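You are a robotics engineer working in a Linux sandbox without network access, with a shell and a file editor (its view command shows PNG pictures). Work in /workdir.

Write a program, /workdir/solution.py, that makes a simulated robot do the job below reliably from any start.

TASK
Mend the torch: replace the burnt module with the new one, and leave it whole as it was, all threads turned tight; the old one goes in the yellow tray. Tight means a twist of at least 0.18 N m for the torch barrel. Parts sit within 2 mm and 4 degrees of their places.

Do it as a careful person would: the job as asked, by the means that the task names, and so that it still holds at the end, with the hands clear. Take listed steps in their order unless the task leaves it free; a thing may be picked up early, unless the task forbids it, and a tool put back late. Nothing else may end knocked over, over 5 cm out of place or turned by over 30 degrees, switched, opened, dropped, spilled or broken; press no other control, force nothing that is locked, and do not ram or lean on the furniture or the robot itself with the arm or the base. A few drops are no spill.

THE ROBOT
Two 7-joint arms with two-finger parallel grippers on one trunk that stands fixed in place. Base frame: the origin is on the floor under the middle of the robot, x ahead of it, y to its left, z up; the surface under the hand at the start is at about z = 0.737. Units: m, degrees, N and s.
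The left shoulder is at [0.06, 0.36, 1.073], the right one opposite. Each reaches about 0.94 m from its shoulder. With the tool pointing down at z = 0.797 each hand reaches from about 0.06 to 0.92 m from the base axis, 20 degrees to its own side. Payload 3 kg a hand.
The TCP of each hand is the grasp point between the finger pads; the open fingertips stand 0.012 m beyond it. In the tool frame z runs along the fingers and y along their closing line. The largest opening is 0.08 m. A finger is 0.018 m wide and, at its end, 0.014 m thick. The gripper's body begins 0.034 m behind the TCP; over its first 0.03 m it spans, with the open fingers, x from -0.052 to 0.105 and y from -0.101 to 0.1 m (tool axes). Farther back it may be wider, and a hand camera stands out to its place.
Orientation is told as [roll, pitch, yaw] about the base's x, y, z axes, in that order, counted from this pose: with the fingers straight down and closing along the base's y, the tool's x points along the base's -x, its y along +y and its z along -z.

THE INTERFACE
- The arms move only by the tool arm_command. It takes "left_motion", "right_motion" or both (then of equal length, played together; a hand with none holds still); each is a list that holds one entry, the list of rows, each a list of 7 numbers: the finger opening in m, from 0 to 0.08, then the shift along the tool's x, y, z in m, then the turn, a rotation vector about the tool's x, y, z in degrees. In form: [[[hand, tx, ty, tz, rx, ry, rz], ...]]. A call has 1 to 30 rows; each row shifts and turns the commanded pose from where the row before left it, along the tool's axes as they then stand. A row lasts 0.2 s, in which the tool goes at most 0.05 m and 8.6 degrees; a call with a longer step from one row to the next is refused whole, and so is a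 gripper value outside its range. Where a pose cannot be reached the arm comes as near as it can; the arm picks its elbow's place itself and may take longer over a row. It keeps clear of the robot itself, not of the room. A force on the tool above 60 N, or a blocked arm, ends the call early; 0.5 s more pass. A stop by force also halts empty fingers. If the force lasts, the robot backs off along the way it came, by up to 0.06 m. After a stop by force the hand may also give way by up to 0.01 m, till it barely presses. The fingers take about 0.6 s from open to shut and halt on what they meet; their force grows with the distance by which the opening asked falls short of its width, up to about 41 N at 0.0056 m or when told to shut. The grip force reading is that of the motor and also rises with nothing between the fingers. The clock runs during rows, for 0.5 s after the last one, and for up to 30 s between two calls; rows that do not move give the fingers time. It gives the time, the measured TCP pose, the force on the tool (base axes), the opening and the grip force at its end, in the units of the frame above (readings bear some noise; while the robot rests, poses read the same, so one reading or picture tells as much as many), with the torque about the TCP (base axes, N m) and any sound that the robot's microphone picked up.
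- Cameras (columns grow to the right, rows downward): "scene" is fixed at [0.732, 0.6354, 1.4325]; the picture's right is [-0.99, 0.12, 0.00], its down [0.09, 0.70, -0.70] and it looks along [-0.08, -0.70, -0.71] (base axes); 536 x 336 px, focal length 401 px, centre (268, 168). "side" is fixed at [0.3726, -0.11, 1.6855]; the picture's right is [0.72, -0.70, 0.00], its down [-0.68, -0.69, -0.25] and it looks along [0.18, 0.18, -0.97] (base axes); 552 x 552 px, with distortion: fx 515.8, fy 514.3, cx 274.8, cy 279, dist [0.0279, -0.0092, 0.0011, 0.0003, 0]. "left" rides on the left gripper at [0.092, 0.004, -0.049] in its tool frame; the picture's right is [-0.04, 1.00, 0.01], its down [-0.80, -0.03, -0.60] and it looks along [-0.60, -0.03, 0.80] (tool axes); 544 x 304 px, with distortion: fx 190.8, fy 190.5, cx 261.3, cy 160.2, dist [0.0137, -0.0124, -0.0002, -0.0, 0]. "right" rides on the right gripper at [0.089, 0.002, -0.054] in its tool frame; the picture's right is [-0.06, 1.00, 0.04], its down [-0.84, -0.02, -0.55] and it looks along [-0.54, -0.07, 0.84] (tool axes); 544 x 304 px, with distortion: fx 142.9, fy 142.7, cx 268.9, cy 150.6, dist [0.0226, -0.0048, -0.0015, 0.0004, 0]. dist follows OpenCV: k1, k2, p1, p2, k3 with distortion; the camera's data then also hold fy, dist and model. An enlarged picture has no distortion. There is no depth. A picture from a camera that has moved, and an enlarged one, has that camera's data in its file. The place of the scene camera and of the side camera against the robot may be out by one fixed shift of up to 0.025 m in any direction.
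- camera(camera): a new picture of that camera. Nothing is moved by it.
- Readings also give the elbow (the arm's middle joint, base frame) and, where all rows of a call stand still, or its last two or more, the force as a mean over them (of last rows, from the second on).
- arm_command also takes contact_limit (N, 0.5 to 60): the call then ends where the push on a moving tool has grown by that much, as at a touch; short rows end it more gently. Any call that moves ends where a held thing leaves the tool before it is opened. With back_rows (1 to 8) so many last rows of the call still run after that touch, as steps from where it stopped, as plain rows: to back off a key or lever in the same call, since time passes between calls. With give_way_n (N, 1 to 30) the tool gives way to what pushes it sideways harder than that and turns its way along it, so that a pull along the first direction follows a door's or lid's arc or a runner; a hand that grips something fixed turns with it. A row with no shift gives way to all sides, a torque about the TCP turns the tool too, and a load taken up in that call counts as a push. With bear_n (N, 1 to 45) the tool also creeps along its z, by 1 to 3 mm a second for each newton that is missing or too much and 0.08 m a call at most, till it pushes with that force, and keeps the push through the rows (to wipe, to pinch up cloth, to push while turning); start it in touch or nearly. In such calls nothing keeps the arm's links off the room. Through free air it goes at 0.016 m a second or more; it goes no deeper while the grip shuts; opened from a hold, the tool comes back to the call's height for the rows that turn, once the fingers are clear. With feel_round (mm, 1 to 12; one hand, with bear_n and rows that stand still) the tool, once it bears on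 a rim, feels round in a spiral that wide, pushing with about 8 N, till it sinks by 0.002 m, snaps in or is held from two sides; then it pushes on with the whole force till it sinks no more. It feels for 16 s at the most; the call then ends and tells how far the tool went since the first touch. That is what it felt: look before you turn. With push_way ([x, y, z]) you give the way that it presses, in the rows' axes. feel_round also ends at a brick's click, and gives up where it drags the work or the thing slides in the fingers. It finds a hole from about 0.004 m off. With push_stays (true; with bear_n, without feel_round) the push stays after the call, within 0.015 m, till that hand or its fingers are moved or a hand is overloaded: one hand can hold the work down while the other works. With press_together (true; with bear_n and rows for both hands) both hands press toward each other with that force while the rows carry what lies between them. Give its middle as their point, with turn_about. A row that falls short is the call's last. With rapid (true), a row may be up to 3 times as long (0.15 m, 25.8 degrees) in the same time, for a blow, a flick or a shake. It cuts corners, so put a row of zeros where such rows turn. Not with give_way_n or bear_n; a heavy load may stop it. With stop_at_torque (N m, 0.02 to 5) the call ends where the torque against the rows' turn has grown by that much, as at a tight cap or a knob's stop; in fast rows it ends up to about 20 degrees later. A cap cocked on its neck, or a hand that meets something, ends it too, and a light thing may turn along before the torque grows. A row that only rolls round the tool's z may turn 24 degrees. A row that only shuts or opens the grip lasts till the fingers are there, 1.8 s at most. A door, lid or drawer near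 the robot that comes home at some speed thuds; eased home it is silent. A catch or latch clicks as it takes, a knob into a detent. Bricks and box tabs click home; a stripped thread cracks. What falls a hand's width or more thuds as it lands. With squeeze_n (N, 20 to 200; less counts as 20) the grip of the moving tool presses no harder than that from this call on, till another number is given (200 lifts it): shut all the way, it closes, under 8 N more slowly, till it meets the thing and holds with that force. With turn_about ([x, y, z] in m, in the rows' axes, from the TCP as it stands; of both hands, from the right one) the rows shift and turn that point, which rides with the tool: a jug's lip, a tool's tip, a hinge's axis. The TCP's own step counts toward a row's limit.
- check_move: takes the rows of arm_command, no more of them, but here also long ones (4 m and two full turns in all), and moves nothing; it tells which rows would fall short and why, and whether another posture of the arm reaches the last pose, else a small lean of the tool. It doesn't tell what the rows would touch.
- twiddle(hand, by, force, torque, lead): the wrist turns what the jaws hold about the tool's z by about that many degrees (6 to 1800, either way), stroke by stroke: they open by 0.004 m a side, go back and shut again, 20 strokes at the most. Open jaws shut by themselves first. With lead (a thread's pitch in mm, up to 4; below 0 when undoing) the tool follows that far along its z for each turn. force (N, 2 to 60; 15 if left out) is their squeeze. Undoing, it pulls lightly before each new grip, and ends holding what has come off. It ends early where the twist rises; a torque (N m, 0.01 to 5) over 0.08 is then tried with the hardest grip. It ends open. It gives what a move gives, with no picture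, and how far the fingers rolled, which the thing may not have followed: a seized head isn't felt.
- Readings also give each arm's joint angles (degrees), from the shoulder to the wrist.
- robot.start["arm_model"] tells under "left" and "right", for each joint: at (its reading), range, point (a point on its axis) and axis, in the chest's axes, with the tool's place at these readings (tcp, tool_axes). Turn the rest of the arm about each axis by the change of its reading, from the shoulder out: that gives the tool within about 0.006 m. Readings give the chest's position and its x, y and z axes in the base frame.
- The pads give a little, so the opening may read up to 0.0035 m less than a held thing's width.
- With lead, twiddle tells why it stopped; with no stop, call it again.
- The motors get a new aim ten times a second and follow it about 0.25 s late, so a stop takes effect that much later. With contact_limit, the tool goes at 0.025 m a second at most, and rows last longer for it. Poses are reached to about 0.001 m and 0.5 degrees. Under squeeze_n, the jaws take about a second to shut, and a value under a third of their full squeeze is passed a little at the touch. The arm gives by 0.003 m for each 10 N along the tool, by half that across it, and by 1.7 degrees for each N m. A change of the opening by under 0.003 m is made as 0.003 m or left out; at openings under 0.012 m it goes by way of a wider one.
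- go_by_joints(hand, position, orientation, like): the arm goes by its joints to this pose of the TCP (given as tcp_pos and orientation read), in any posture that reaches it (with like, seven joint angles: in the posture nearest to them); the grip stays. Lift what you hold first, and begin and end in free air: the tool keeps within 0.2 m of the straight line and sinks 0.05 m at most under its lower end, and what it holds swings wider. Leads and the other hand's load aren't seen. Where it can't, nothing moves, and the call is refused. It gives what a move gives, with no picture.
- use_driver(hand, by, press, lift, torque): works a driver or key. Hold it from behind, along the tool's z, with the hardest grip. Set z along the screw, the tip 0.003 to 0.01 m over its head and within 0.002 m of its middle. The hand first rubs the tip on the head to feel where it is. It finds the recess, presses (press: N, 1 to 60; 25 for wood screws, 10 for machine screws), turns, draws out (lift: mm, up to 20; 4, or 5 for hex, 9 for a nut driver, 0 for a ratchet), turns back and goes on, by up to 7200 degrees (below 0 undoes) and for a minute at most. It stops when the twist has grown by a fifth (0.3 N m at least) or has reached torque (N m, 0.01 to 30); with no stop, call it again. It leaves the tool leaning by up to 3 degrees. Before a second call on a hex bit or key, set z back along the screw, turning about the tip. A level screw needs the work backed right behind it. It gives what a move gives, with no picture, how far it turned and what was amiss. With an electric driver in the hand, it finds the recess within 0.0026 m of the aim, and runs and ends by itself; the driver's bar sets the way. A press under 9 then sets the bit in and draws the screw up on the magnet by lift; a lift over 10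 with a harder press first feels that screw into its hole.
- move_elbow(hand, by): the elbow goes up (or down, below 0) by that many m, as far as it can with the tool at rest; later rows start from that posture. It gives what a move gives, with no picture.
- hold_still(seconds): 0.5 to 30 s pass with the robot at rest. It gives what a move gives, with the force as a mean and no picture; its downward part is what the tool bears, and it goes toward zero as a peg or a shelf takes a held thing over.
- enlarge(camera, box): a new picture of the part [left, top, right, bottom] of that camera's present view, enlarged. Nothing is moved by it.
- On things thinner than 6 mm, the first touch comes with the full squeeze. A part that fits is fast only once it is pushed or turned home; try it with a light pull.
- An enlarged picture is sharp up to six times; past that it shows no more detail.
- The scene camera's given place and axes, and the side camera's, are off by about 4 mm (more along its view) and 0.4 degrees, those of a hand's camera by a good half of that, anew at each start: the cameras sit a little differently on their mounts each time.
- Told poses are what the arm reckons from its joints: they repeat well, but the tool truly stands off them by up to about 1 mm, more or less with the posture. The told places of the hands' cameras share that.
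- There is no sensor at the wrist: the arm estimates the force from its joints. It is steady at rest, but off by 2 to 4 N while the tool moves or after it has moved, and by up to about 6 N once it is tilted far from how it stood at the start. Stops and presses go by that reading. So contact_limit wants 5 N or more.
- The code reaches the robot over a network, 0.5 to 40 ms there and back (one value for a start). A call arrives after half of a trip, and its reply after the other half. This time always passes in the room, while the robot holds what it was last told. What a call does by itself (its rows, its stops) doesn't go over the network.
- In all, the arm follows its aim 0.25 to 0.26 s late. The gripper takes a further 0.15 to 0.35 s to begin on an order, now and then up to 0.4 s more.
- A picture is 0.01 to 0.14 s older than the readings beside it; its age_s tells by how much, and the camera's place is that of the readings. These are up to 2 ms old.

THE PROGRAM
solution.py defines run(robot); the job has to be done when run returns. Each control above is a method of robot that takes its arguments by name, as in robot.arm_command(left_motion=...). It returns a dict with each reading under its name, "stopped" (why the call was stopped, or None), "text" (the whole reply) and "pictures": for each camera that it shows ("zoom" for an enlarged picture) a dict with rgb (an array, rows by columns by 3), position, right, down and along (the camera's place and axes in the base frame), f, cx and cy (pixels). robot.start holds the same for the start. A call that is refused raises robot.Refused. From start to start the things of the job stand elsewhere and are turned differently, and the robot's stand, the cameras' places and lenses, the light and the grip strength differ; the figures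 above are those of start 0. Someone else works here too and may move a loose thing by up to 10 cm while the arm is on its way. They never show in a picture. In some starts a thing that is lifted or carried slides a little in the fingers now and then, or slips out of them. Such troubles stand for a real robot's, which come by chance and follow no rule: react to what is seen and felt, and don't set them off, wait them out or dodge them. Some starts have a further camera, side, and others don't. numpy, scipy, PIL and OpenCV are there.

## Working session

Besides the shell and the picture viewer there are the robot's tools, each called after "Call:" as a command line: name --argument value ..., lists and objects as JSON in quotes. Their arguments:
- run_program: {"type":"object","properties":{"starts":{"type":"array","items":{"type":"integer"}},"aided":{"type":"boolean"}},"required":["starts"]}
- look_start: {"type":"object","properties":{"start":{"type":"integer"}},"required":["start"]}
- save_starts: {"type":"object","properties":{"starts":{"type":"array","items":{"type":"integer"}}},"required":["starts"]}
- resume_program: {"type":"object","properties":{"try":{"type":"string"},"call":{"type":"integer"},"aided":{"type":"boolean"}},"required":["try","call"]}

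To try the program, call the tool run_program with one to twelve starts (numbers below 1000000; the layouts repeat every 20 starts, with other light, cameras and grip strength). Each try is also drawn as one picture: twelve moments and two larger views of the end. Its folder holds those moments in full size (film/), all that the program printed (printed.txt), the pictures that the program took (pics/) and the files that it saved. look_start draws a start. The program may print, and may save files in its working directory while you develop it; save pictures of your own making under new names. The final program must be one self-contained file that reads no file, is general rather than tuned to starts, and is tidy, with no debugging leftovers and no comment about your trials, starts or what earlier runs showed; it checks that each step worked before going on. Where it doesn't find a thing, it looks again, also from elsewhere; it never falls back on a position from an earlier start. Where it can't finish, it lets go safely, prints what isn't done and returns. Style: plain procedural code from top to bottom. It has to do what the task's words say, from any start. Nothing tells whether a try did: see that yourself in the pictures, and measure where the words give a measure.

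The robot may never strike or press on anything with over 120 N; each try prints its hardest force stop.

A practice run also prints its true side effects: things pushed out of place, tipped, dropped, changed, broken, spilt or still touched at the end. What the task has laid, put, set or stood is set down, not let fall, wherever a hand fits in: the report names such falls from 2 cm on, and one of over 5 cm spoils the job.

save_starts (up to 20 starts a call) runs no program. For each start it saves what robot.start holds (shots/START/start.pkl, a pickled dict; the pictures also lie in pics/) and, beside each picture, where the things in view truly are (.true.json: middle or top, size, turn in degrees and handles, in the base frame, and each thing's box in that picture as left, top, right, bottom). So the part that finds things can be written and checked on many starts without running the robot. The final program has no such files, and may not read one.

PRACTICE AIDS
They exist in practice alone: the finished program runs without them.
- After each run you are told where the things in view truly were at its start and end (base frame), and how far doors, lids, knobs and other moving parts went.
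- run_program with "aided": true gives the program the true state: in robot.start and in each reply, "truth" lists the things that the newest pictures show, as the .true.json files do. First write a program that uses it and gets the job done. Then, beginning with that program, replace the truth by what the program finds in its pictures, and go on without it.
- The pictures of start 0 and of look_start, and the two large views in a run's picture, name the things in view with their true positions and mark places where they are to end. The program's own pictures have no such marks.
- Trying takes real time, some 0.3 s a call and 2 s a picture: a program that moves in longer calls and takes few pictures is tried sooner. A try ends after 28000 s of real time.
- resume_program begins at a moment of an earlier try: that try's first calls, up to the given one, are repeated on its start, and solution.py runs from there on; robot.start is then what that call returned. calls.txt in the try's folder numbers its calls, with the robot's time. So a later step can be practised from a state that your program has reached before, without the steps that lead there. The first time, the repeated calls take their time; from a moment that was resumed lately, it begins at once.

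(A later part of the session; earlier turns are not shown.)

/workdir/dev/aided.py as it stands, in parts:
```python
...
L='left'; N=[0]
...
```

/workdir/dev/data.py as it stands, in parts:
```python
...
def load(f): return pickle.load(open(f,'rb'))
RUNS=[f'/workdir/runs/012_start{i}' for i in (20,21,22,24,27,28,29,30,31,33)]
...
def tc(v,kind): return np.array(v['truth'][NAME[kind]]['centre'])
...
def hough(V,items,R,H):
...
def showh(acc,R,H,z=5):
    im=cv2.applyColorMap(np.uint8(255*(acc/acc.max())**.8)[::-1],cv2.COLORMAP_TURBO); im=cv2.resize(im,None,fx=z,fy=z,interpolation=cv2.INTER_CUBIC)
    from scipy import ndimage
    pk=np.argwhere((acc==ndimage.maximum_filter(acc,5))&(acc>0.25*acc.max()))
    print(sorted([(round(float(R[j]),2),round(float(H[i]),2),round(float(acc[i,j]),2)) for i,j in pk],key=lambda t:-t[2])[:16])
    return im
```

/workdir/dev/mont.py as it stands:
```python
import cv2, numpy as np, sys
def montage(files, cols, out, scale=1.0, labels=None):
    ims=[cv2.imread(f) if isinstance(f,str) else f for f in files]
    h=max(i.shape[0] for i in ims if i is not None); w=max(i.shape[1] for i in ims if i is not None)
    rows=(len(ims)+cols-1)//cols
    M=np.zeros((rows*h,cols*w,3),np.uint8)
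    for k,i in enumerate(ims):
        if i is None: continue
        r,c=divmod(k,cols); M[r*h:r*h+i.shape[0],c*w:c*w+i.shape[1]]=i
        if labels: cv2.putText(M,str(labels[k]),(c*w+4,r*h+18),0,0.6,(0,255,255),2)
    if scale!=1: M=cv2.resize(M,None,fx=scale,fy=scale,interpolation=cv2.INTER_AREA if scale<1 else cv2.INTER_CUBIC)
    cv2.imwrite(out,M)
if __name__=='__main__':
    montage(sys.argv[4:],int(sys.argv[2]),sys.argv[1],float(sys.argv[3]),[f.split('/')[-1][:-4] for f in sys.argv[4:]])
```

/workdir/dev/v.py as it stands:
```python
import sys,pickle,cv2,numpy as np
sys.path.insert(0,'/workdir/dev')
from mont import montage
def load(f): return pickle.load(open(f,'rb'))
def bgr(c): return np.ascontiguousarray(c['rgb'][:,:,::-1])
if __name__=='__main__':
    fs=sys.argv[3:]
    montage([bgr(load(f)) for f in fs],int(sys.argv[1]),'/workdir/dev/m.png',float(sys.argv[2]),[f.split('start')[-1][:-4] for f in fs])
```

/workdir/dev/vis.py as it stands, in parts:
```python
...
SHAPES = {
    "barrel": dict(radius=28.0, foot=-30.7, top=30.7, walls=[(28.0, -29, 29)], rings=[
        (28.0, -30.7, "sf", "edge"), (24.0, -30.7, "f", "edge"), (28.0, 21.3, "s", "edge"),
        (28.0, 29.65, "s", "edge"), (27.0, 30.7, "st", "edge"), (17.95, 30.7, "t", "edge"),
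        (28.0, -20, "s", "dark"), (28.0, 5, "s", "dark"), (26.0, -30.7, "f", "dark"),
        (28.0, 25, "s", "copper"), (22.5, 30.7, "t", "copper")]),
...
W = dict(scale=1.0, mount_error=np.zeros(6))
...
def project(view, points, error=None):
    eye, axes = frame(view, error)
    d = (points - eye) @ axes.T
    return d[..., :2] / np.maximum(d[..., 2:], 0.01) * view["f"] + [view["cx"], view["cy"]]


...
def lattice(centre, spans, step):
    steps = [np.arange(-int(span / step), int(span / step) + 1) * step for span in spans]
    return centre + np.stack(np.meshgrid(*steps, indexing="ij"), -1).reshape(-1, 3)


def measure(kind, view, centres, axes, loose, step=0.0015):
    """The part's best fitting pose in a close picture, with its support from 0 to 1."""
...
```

```bash
cd /workdir && grep -v '^  felt' runs/018_start20/log.txt | cut -c1-400
```

```text
  grip new module t198.3 z0.0230 rel [0.4 1.  9. ] tilt 0 w 0.0291 g 20.2 F [-0.7, -0.2, 0.1]  []
  lift t200.1 z0.0532 rel [0.1 0.8 8.2] tilt 0 w 0.0291 g 20.2 F [-0.3, -0.5, 0.2]  []
new module (2, 0) [ 2.  -0.3  5.5] -> [ 1.   0.3 -0.7] 2.6 part [1. 1. 0.] 0 left joints allow a turn about the tool's z of: [250.0, -150.0] | the left tool went since the first touch: [-0.0011, 0.0005, -0.0062] | stopped in row 3 (left hand): it sank and bears again, or is held from two sides; the commanded pose is now the measured one
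new module (-3, 0) [-2.5 -0.4  7.4] -> [-0.4  0.  -0.3] 3.7 part [0. 0. 0.] 1 left joints allow a turn about the tool's z of: [250.0, -150.0] | the left tool went since the first touch: [0.002, 0.0004, -0.0077] | stopped in row 3 (left hand): it sank and bears again, or is held from two sides; the commanded pose is now the measured one
new module (0, 3) [0.  1.7 6.8] -> [ 0.3  0.2 -0.6] 3.0 part [0. 1. 0.] 1 left joints allow a turn about the tool's z of: [250.0, -150.0] | the left tool went since the first touch: [0.0001, -0.0009, -0.0063] | stopped in row 3 (left hand): it sank and bears again, or is held from two sides; the commanded pose is now the measured one
new module (3, -2) [ 3.6 -2.2  7.9] -> [ 1.4 -1.3 -0.8] 4.9 part [ 1. -1.  0.] 0 left joints allow a turn about the tool's z of: [250.0, -150.0] | the left tool went since the first touch: [-0.0024, 0.001, -0.0085] | stopped in row 3 (left hand): it sank and bears again, or is held from two sides; the commanded pose is now the measured one
new module (-1.5, -1.5) [-0.6 -1.5 -1. ] -> [-0.1  0.3 -1. ] 17.1 part [0. 1. 0.] 0 left joints allow a turn about the tool's z of: [250.0, -150.0] | the left tool went since the first touch: [0.0007, 0.0017, -0.0003]
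  placed new module [-0.001  0.001  0.061] 0
  grip torch reflector t281.5 z0.0155 rel [-0.9  0.2  1.5] tilt 0 w 0.043 g 23.9 F [-0.5, -0.6, 0.5]  []
  lift t283.2 z0.0472 rel [0.2 0.7 1.2] tilt 0 w 0.043 g 23.6 F [-0.6, -0.6, -0.4]  []
torch reflector (2, 0) [1.  0.3 2.6] -> [-3.4  2.2 -0.3] 17.1 part [-3.  2.  1.] 5 left joints allow a turn about the tool's z of: [250.0, -150.0] | the left tool went since the first touch: [-0.0045, 0.0021, 0.0005]
torch reflector (-3, 0) [-2.4 -0.4  0.1] -> [ 0.5  1.4 -1.2] 17.1 part [1. 2. 0.] 1 left joints allow a turn about the tool's z of: [250.0, -150.0] | the left tool went since the first touch: [0.0031, 0.0019, -0.001]
torch reflector (0, 3) [-0.2  1.4 -1. ] -> [-2.1  1.3 -1.3] 17.1 part [-2.  1.  0.] 2 left joints allow a turn about the tool's z of: [250.0, -150.0] | the left tool went since the first touch: [-0.0021, -0.0002, -0.0002]
torch reflector (3, -2) [ 3.3 -1.7  3.9] -> [ 0.   1.4 -1.3] 7.0 part [0. 1. 0.] 1 left joints allow a turn about the tool's z of: [250.0, -150.0] | the left tool went since the first touch: [-0.0036, 0.003, -0.0052] | stopped in row 3 (left hand): it sank and bears again, or is held from two sides; the commanded pose is now the measured one
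torch reflector (-1.5, -1.5) [-1.3 -1.2 -1.5] -> [-2.3  1.3 -1.3] 8.4 part [-1.  1.  1.] 1 left joints allow a turn about the tool's z of: [250.0, -150.0] | the left tool went since the first touch: [-0.0011, 0.0028, 0.0003] | stopped in row 3 (left hand): it sank and bears again, or is held from two sides; the commanded pose is now the measured one
  placed torch reflector [0.001 0.001 0.08 ] 0
  grip torch barrel t404.4 z0.0468 rel [-0.   0.1 15.8] tilt 0 w 0.0577 g 24.1 F [-1.4, 0.6, 0.3]  []
  lift t406.0 z0.0765 rel [ 0.   0.  15.5] tilt 0 w 0.0577 g 24.0 F [-1.2, 0.7, -0.8]  []
  over t410.3 z0.1755 rel [ 0.3  0.5 15.5] tilt 0 w 0.0577 g 24.0 F [-0.7, 0.2, -1.3]  []
  hover t411.0 z0.1732 rel [-0.1  0.3 15.2] tilt 0 w 0.0577 g 24.0 F [-1.2, 0.2, -0.6]  []
  touch 6.9 t424.4 z0.0979 rel [ 0.3  0.7 15.9] tilt 0 w 0.0575 g 23.6 F [-0.9, 0.1, -0.4] stopped in row 9 (left hand): the force on the tool changed by as much []
do 0.2 32.0 -89.0 0 0.107 [0.15, -0.14, -0.19] 0.0727 [-0.1, 0.1, -147.4] fingers rolled: 1078.0 | strokes: 8 | stopped: the twist at the wrist rose to the torque asked for
do 0.2 34.0 -87.0 0 0.107 [0.11, -0.17, -0.12] 0.0727 [0.0, 0.3, -149.5] fingers rolled: 1.0 | strokes: 2 | stopped: the twist at the wrist rose to the torque asked for
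do 0.35 34.0 -87.0 0 0.107 [0.09, -0.13, -0.12] 0.0727 [0.0, 0.4, -158.6] fingers rolled: 2.0 | strokes: 2 | stopped: the twist at the wrist rose to the torque asked for
do 0.35 33.0 -88.0 0 0.107 [-0.08, -0.32, -0.16] 0.0713 [0.0, 0.7, -163.1] fingers rolled: 2.0 | strokes: 2 | stopped: the twist at the wrist rose to the torque asked for
do 0.5 35.0 -87.0 0 0.107 [0.01, -0.25, -0.15] 0.0727 [0.0, 0.8, -167.9] fingers rolled: 2.0 | strokes: 2 | stopped: the twist at the wrist rose to the torque asked for
do 0.7 34.0 -88.0 0 0.107 [-0.19, -0.12, -0.02] 0.0725 [0.0, 0.9, 174.0] fingers rolled: 11.0 | strokes: 2 | stopped: the twist at the wrist rose to the torque asked for
do 1.0 32.0 -89.0 0 0.107 [-0.03, -0.13, -0.09] 0.0729 [0.0, 1.2, 151.0] fingers rolled: 200.0 | strokes: 3
do 1.5 32.0 -89.0 0 0.107 [-0.22, -0.31, -0.01] 0.0722 [-0.1, 1.1, 131.4] fingers rolled: 200.0 | strokes: 2
do 2.5 32.0 -89.0 0 0.107 [-0.11, -0.22, -0.2] 0.0715 [-0.2, 0.9, 111.3] fingers rolled: 200.0 | strokes: 2
  placed torch barrel [0.    0.    0.076] 0
```

```bash
cd /workdir
ls runs/013_start20 runs/014_start20 runs/015_start20 | tr '\n' ' '; echo; cat runs/014_start20/printed.txt | cut -c1-110 | grep -v '^\[' | tail -42; cat runs/015_start20/log.txt | cut -c1-120 | tail -20
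a=runs/013_start20; b=runs/014_start20; python3 dev/v.py 4 0.8 $a/0[1-4]*.pkl $b/0[1-4]*.pkl $b/09*.pkl $b/1[0-8]*.pkl
```

```text
runs/013_start20: 01_barrel0.pkl 02_barrel0b.pkl 03_barrel1.pkl 04_barrel1b.pkl 05_barrel2.pkl 06_barrel2b.pkl 07_barrel3.pkl 08_barrel3b.pkl b0_0.pkl b0_1.pkl b0_2.pkl b1_0.pkl b1_1.pkl b1_2.pkl calls.txt film film.png pics printed.txt solution.py  runs/014_start20: 01_module0.pkl 02_module0b.pkl 03_module1.pkl 04_module1b.pkl 05_module2.pkl 06_module2b.pkl 07_module3.pkl 08_module3b.pkl 09_reflector0.pkl 10_reflector0b.pkl 11_reflector1.pkl 12_reflector1b.pkl 13_reflector2.pkl 14_reflector2b.pkl 15_reflector3.pkl 16_reflector3b.pkl 17_lens0.pkl 18_lens1.pkl calls.txt film film.png n0_0.pkl n0_1.pkl n0_2.pkl n1_0.pkl n1_1.pkl n1_2.pkl pics printed.txt r0_0.pkl r0_1.pkl r0_2.pkl r1_0.pkl r1_1.pkl r1_2.pkl solution.py  runs/015_start20: 01_module0.pkl 02_module0b.pkl 03_module1.pkl 04_module1b.pkl 05_sunk.pkl 06_sunk.pkl 07_sunk.pkl 08_sunk.pkl 09_sunk.pkl 10_sunkgrip.pkl 11_sunklift.pkl 12_x.pkl 13_see_lens.pkl 14_grip.pkl 15_lift.pkl 16_hover.pkl calls.txt d0.pkl d1.pkl d2.pkl film film.png log.txt lost.pkl pics printed.txt solution.py 
    new module [ 0.491 -0.117  0.018] tilt 70 yaw -17.0 foot -0.006
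    new module [ 0.485 -0.123  0.015] tilt 90 yaw -1.0 foot -0.004
    new module [ 0.485 -0.123  0.015] tilt 90 yaw -1.0 foot -0.004
in 
  touch t233.0 z0.0157 rel [-0.1  0.   2.5] tilt 159 w 0.0288 g 24.7 F [-1.3, -0.8, 2.6] stopped in row 19 (le
    new module [ 0.49  -0.12   0.014] tilt 159 yaw 19.0 foot -0.006
    new module [ 0.479 -0.122  0.   ] tilt 180 yaw 19.0 foot -0.014
    new module [ 0.475 -0.124  0.   ] tilt 180 yaw 19.0 foot -0.014
in 
  touch t266.7 z0.0149 rel [-77.9 -59.2 -91.1] tilt 0 w 0.0 g 38.1 F [-1.4, -1.0, 2.5] stopped in row 19 (left
    new module [ 0.431 -0.241  0.014] tilt 0 yaw -27.0 foot 0.0
    new module [ 0.431 -0.241  0.014] tilt 0 yaw -27.0 foot 0.0
    new module [ 0.431 -0.241  0.014] tilt 0 yaw -27.0 foot 0.0
in 
  touch t288.4 z0.0202 rel [-0.5  0.1  2.8] tilt 70 w 0.0297 g 24.2 F [-0.3, -2.5, 2.8] stopped in row 16 (lef
    new module [ 0.49  -0.118  0.018] tilt 70 yaw -10.0 foot -0.006
    new module [ 0.495 -0.124  0.015] tilt 90 yaw 1.0 foot -0.006
    new module [ 0.495 -0.124  0.015] tilt 90 yaw 1.0 foot -0.006
in stopped in row 3 (le
  touch t306.4 z0.0429 rel [-17.8   0.8  23.8] tilt 0 w 0.0419 g 24.4 F [0.8, -3.1, 1.6] stopped in row 5 (lef
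    torch reflector [0.501 0.006 0.014] tilt 0 yaw -18.0 foot 0.0
    torch reflector [0.5   0.007 0.014] tilt 0 yaw -18.0 foot 0.0
    torch reflector [0.5   0.007 0.014] tilt 0 yaw -18.0 foot 0.0
    torch lens [0.501 0.006 0.032] tilt 0 yaw -4.0 foot 0.022
in stopped in row 2 (le
  touch t331.3 z0.0441 rel [-20.5   0.3  22.4] tilt 0 w 0.0421 g 23.3 F [-0.5, -1.4, 1.7] stopped in row 4 (le
    torch reflector [0.5   0.004 0.014] tilt 0 yaw -17.0 foot 0.0
    torch reflector [0.5   0.003 0.014] tilt 0 yaw -17.0 foot 0.0
    torch reflector [0.5   0.003 0.014] tilt 0 yaw -17.0 foot 0.0
    torch lens [0.5   0.006 0.035] tilt 17 yaw -17.0 foot 0.018
in stopped in row 2 (le
  touch t356.7 z0.0433 rel [-20.5   2.   21.2] tilt 0 w 0.0424 g 23.5 F [-0.7, -1.2, 2.5] stopped in row 5 (le
    torch reflector [0.502 0.003 0.014] tilt 0 yaw -17.0 foot 0.0
    torch reflector [0.502 0.003 0.014] tilt 0 yaw -17.0 foot 0.0
    torch reflector [0.502 0.003 0.014] tilt 0 yaw -17.0 foot 0.0
    torch lens [0.502 0.006 0.038] tilt 67 yaw -2.0 foot 0.008
in stopped in row 2 (le
  touch t374.7 z0.0429 rel [-19.9   3.1  21.2] tilt 0 w 0.0426 g 23.3 F [-1.2, -1.3, 2.6] stopped in row 5 (le
    torch reflector [0.504 0.003 0.014] tilt 0 yaw -17.0 foot 0.0
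    torch reflector [0.506 0.003 0.014] tilt 0 yaw -17.0 foot 0.0
    torch reflector [0.506 0.003 0.014] tilt 0 yaw -17.0 foot 0.0
    torch lens [0.506 0.001 0.034] tilt 180 yaw 40.0 foot 0.025
    new module [ 0.508 -0.165  0.019] tilt 146 yaw 9.0 foot -0.003
    new module [ 0.496 -0.185 -0.001] tilt 180 yaw 32.0 foot -0.015
    new module [ 0.493 -0.186  0.   ] tilt 180 yaw 32.0 foot -0.014
    new module [ 0.48  -0.191  0.   ] tilt 180 yaw 32.0 foot -0.015
    new module [ 0.477 -0.194  0.   ] tilt 180 yaw 32.0 foot -0.014
    new module [ 0.473 -0.197  0.   ] tilt 180 yaw 32.0 foot -0.014
    new module [ 0.469 -0.203  0.001] tilt 180 yaw 32.0 foot -0.014
  grip t244.7 z0.0127 rel [42.5 -6.1 12.9] tilt 179 w 0.0 g 47.5 F [-0.8, 0.7, 0.2]  []
  lift t247.0 z0.0539 rel [53.6 -6.9 54. ] tilt 179 w 0.0 g 47.7 F [-0.9, -0.4, 0.3]  []
  touch t254.2 z0.0154 rel [59.3 -5.1 58.9] tilt 179 w 0.0 g 48.2 F [-1.6, -1.3, 2.2] stopped in row 25 (left hand): the
    new module [ 0.455 -0.121  0.   ] tilt 179 yaw 36.0 foot -0.015
    new module [ 0.452 -0.091  0.   ] tilt 179 yaw 36.0 foot -0.015
  grip torch lens t268.6 z0.0380 rel [-0.7  0.9  6. ] tilt 0 w 0.0424 g 21.4 F [-0.8, -0.3, 0.3]  []
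  lift t270.4 z0.0677 rel [-0.6  0.6  5.7] tilt 0 w 0.0424 g 22.0 F [0.2, -1.2, -0.8]  []
  over t273.0 z0.1304 rel [-0.4  0.3  6.4] tilt 1 w 0.0424 g 21.4 F [-0.6, -0.2, -0.4]  []
  hover t274.5 z0.0458 rel [-0.6  0.8  5.8] tilt 1 w 0.0424 g 22.0 F [-1.4, -0.7, 0.3]  []
UNEXPECTED t 276.6 p [0.472, -0.1217, 0.7686] o [0.1, -0.4, -20.0] F [-1.0, -0.7, 1.5] M [0.16, -0.17, -0.23] w 0.0428 g
after {'new module': ([0.436, 0.037, 0.737], 38.0, 179, [0.722, 0.752]), 'reflector': ([0.473, -0.121, 0.751], -17.0, 1,
['clock: 276.6', "left joints allow a turn about the tool's z of: [270.0, -120.0]", 'stops so far: 1, the hardest at 88 
DROPPED {'new module': ([0.431, 0.055, 0.737], 38.0, 179, [0.722, 0.752]), 'reflector': ([0.472, -0.123, 0.751], -17.0, 
```

View /workdir/dev/m.png

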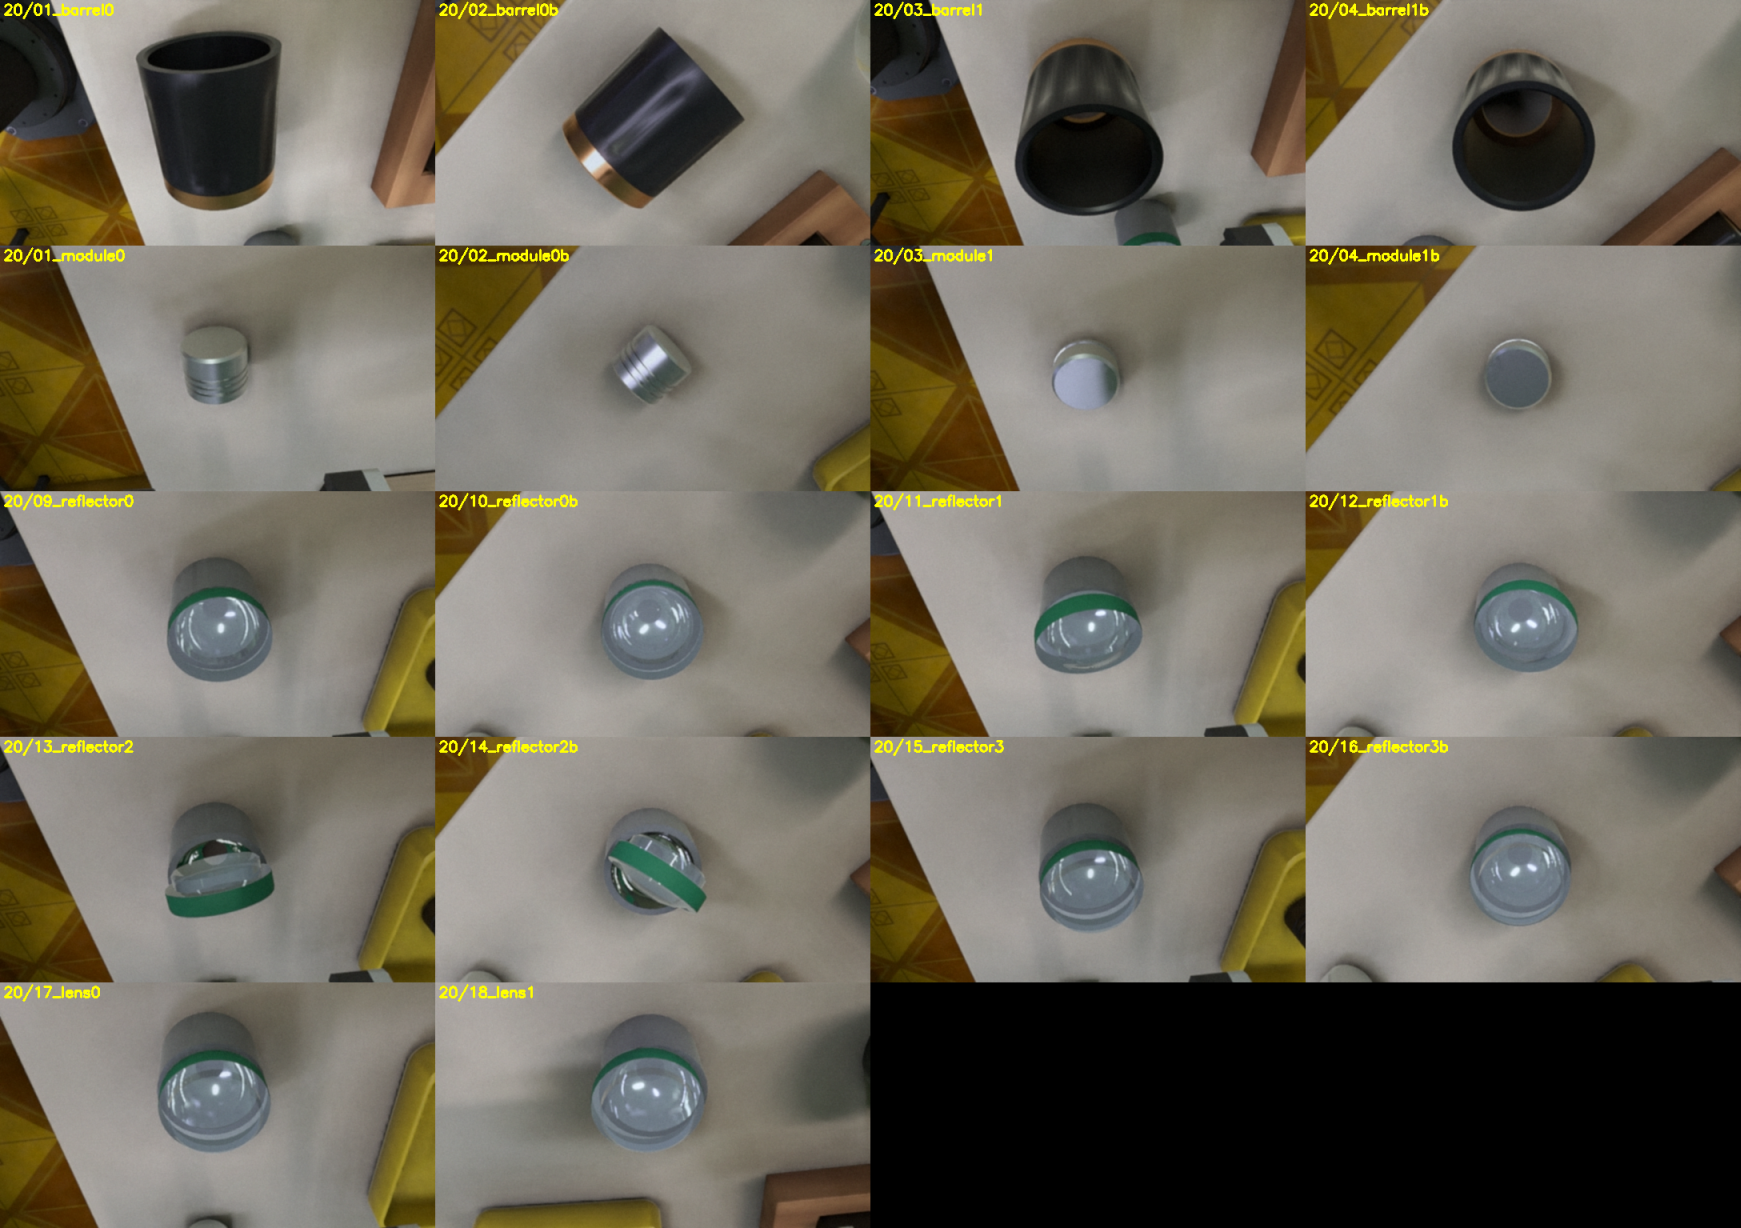

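```bash
cd /workdir/dev && cat > t9.py <<'EOF'
from data import *
import vis as V
cal=load('cal.pkl'); fits=load('fits.pkl'); items=[]
V.SHAPES['seat']=dict(radius=23,foot=0,top=7,walls=[],rings=[(2.8,0,'t','edge'),(15.3,7,'t','edge'),(1.2,0,'t','yellow'),(8,0,'t','dark')])
for d in RUNS:
    f=glob.glob(d+'/*_seat.pkl')
    if not f: continue
    v=load(f[0]); s=cal[d][0]; V.W.update(scale=s,mount_error=cal[d][1]); m=tc(load(d+'/13_see_burnt.pkl'),'burnt module'); c=np.array([*v['truth']['torch case']['centre'][:2],m[2]-.0141*s])
    r=V.measure('seat',v,V.lattice(c,[.006,.006,0],.0015),[V.UP],[.01,.01,.0002,.002]); print(d[-2:],s,(r['centre']-c)*1000,r['support'],(v['truth']['torch case']['foot_top_z'][1]-c[2])/s*1000,(c[2]-load(d+'/c0.pkl')['truth']['new module']['foot_top_z'][0]-.006)/s*1000, (tc(load(d+'/c0.pkl'),'barrel')[2]-c[2])/s*1000)
    items.append((v,r['centre'],V.UP,s,cal[d][1]))
R=np.arange(1,30,.25); H=np.arange(-12,14,.25)
a=showh(hough(V,items,R,H),R,H)
ims=[a]+[cv2.LUT(np.ascontiguousarray(i[0]['rgb'][:,:,::-1]),np.uint8(255*(np.arange(256)/255)**.55)) for i in items]
montage(ims,3,'m.png')
for d in RUNS+[f'/workdir/runs/008_start{i}' for i in (0,1,2,4,7,8,9,12,14,15,17,19)]:
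    V.W.update(scale=1,mount_error=np.zeros(6)); T=load(d+'/c0.pkl')['truth']; A=[];B=[]
    for f in sorted(glob.glob(d+'/z?.pkl') or glob.glob(d+'/s?.pkl')):
        v=load(f)
        for L,P in((A,V.lattice(np.array(T['yellow tray']['centre']),[.025,.025,0],.005)),(B,np.array([np.array(T['torch case']['centre'])+[x,y,-.01] for x in(-.02,-.01,.01,.02) for y in(-.047,.047)]))):
            for u in V.project(v,P).astype(int):
                if 0<u[0]<540 and 0<u[1]<240: L.append(v['rgb'][u[1],u[0]]+1.)
    q=lambda A:(np.percentile(np.array(A)[:,1]/np.array(A)[:,0],[15,50,85]),np.percentile(np.array(A)[:,2]/np.array(A)[:,1],[15,50,85]))
    print(d[-2:],*q(A),'|',*q(B))
EOF
python3 t9.py
```

```text
20 1.038486480288017 [-0.41  0.72 -0.03] 0.5516068075778793 7.3594211548535045 38.86169092615075 29.507037360334603
21 1.008737824245167 [-0.71 -0.02 -0.05] 0.5623876143895111 8.151972816138093 39.43224465475747 28.970067959654788
22 1.0307080953828927 [-0.09 -0.09 -0.05] 0.6832996716115098 8.278759217204852 39.26137384228886 28.653101956987868
24 0.9218154375738824 [-0.49  0.19 -0.03] 0.6129995040971741 7.591104883433718 39.05597678529094 29.287421938654486
29 1.0724268197664624 [-0.27 -0.37 -0.05] 0.7227310885454705 8.505212654690446 39.05047978044102 29.951897478377184
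30 1.055053913763778 [ 0.19  0.21 -0.04] 0.6545311242728366 8.413086827387136 38.97785627772023 28.317282931532123
31 1.0826012528164686 [-0.26  0.48 -0.05] 0.7045362981554338 8.55779322313679 38.550964380200284 28.87921807163513
33 1.0622155282835306 [-0.19  0.65 -0.04] 0.6463333745158414 7.510000311978536 40.502854557892036 29.162856429763195
[(3.0, 0.75, 0.45), (22.0, 8.5, 0.35), (15.25, 6.75, 0.33), (23.25, 7.25, 0.3), (18.5, 11.75, 0.21), (26.5, 4.25, 0.17), (29.25, 1.75, 0.15), (16.25, 8.75, 0.14)]
20 [0.88 0.89 0.9 ] [0.35 0.4  0.51] | [0.73 0.78 1.06] [0.73 0.77 1.05]
21 [0.85 0.86 0.89] [0.31 0.37 0.43] | [0.79 0.84 0.88] [0.56 0.61 0.67]
22 [0.86 0.88 0.88] [0.37 0.42 0.47] | [0.84 0.92 1.06] [0.5  0.55 0.93]
24 [0.72 0.73 0.74] [0.39 0.44 0.53] | [0.67 0.69 0.92] [0.71 0.76 0.99]
27 [0.87 0.89 0.89] [0.2  0.26 0.37] | [0.79 0.83 0.85] [0.53 0.56 0.67]
28 [0.82 0.82 0.83] [0.42 0.45 0.5 ] | [0.73 0.75 0.78] [0.55 0.59 0.66]
29 [0.81 0.82 0.83] [0.25 0.4  0.45] | [0.79 0.82 1.  ] [0.53 0.6  0.99]
30 [0.78 0.78 0.79] [0.41 0.46 0.51] | [0.64 0.68 0.93] [0.63 0.69 1.  ]
31 [0.73 0.75 0.77] [0.32 0.43 0.54] | [0.68 0.7  0.88] [0.81 0.86 0.93]
33 [0.78 0.79 0.81] [0.13 0.23 0.43] | [0.71 0.75 0.8 ] [0.64 0.7  0.8 ]
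t0 [0.79 0.8  0.8 ] [0.3  0.38 0.47] | [0.63 0.67 0.85] [0.85 0.88 0.92]
t1 [0.84 0.85 0.86] [0.18 0.24 0.36] | [0.73 0.76 1.02] [0.46 0.53 0.93]
t2 [0.79 0.8  0.82] [0.23 0.29 0.38] | [0.71 0.74 0.95] [0.42 0.49 0.8 ]
t4 [0.73 0.74 0.76] [0.25 0.36 0.44] | [0.67 0.71 0.89] [0.72 0.75 0.92]
t7 [0.78 0.79 0.8 ] [0.22 0.3  0.4 ] | [0.72 0.75 0.79] [0.61 0.66 0.73]
t8 [0.74 0.76 0.77] [0.32 0.4  0.49] | [0.68 0.71 0.88] [0.57 0.6  0.91]
t9 [0.74 0.75 0.76] [0.26 0.32 0.44] | [0.7  0.73 0.86] [0.81 0.84 0.91]
12 [0.76 0.77 0.78] [0.25 0.31 0.45] | [0.7  0.74 0.82] [0.46 0.53 0.76]
14 [0.71 0.73 0.75] [0.15 0.24 0.38] | [0.71 0.73 0.82] [0.45 0.51 0.81]
15 [0.78 0.79 0.8 ] [0.26 0.35 0.44] | [0.66 0.69 0.8 ] [0.56 0.6  0.74]
17 [0.73 0.74 0.75] [0.23 0.33 0.46] | [0.7  0.73 0.91] [0.44 0.5  0.95]
19 [0.82 0.83 0.84] [0.41 0.47 0.52] | [0.72 0.74 0.89] [0.72 0.78 0.85]
```

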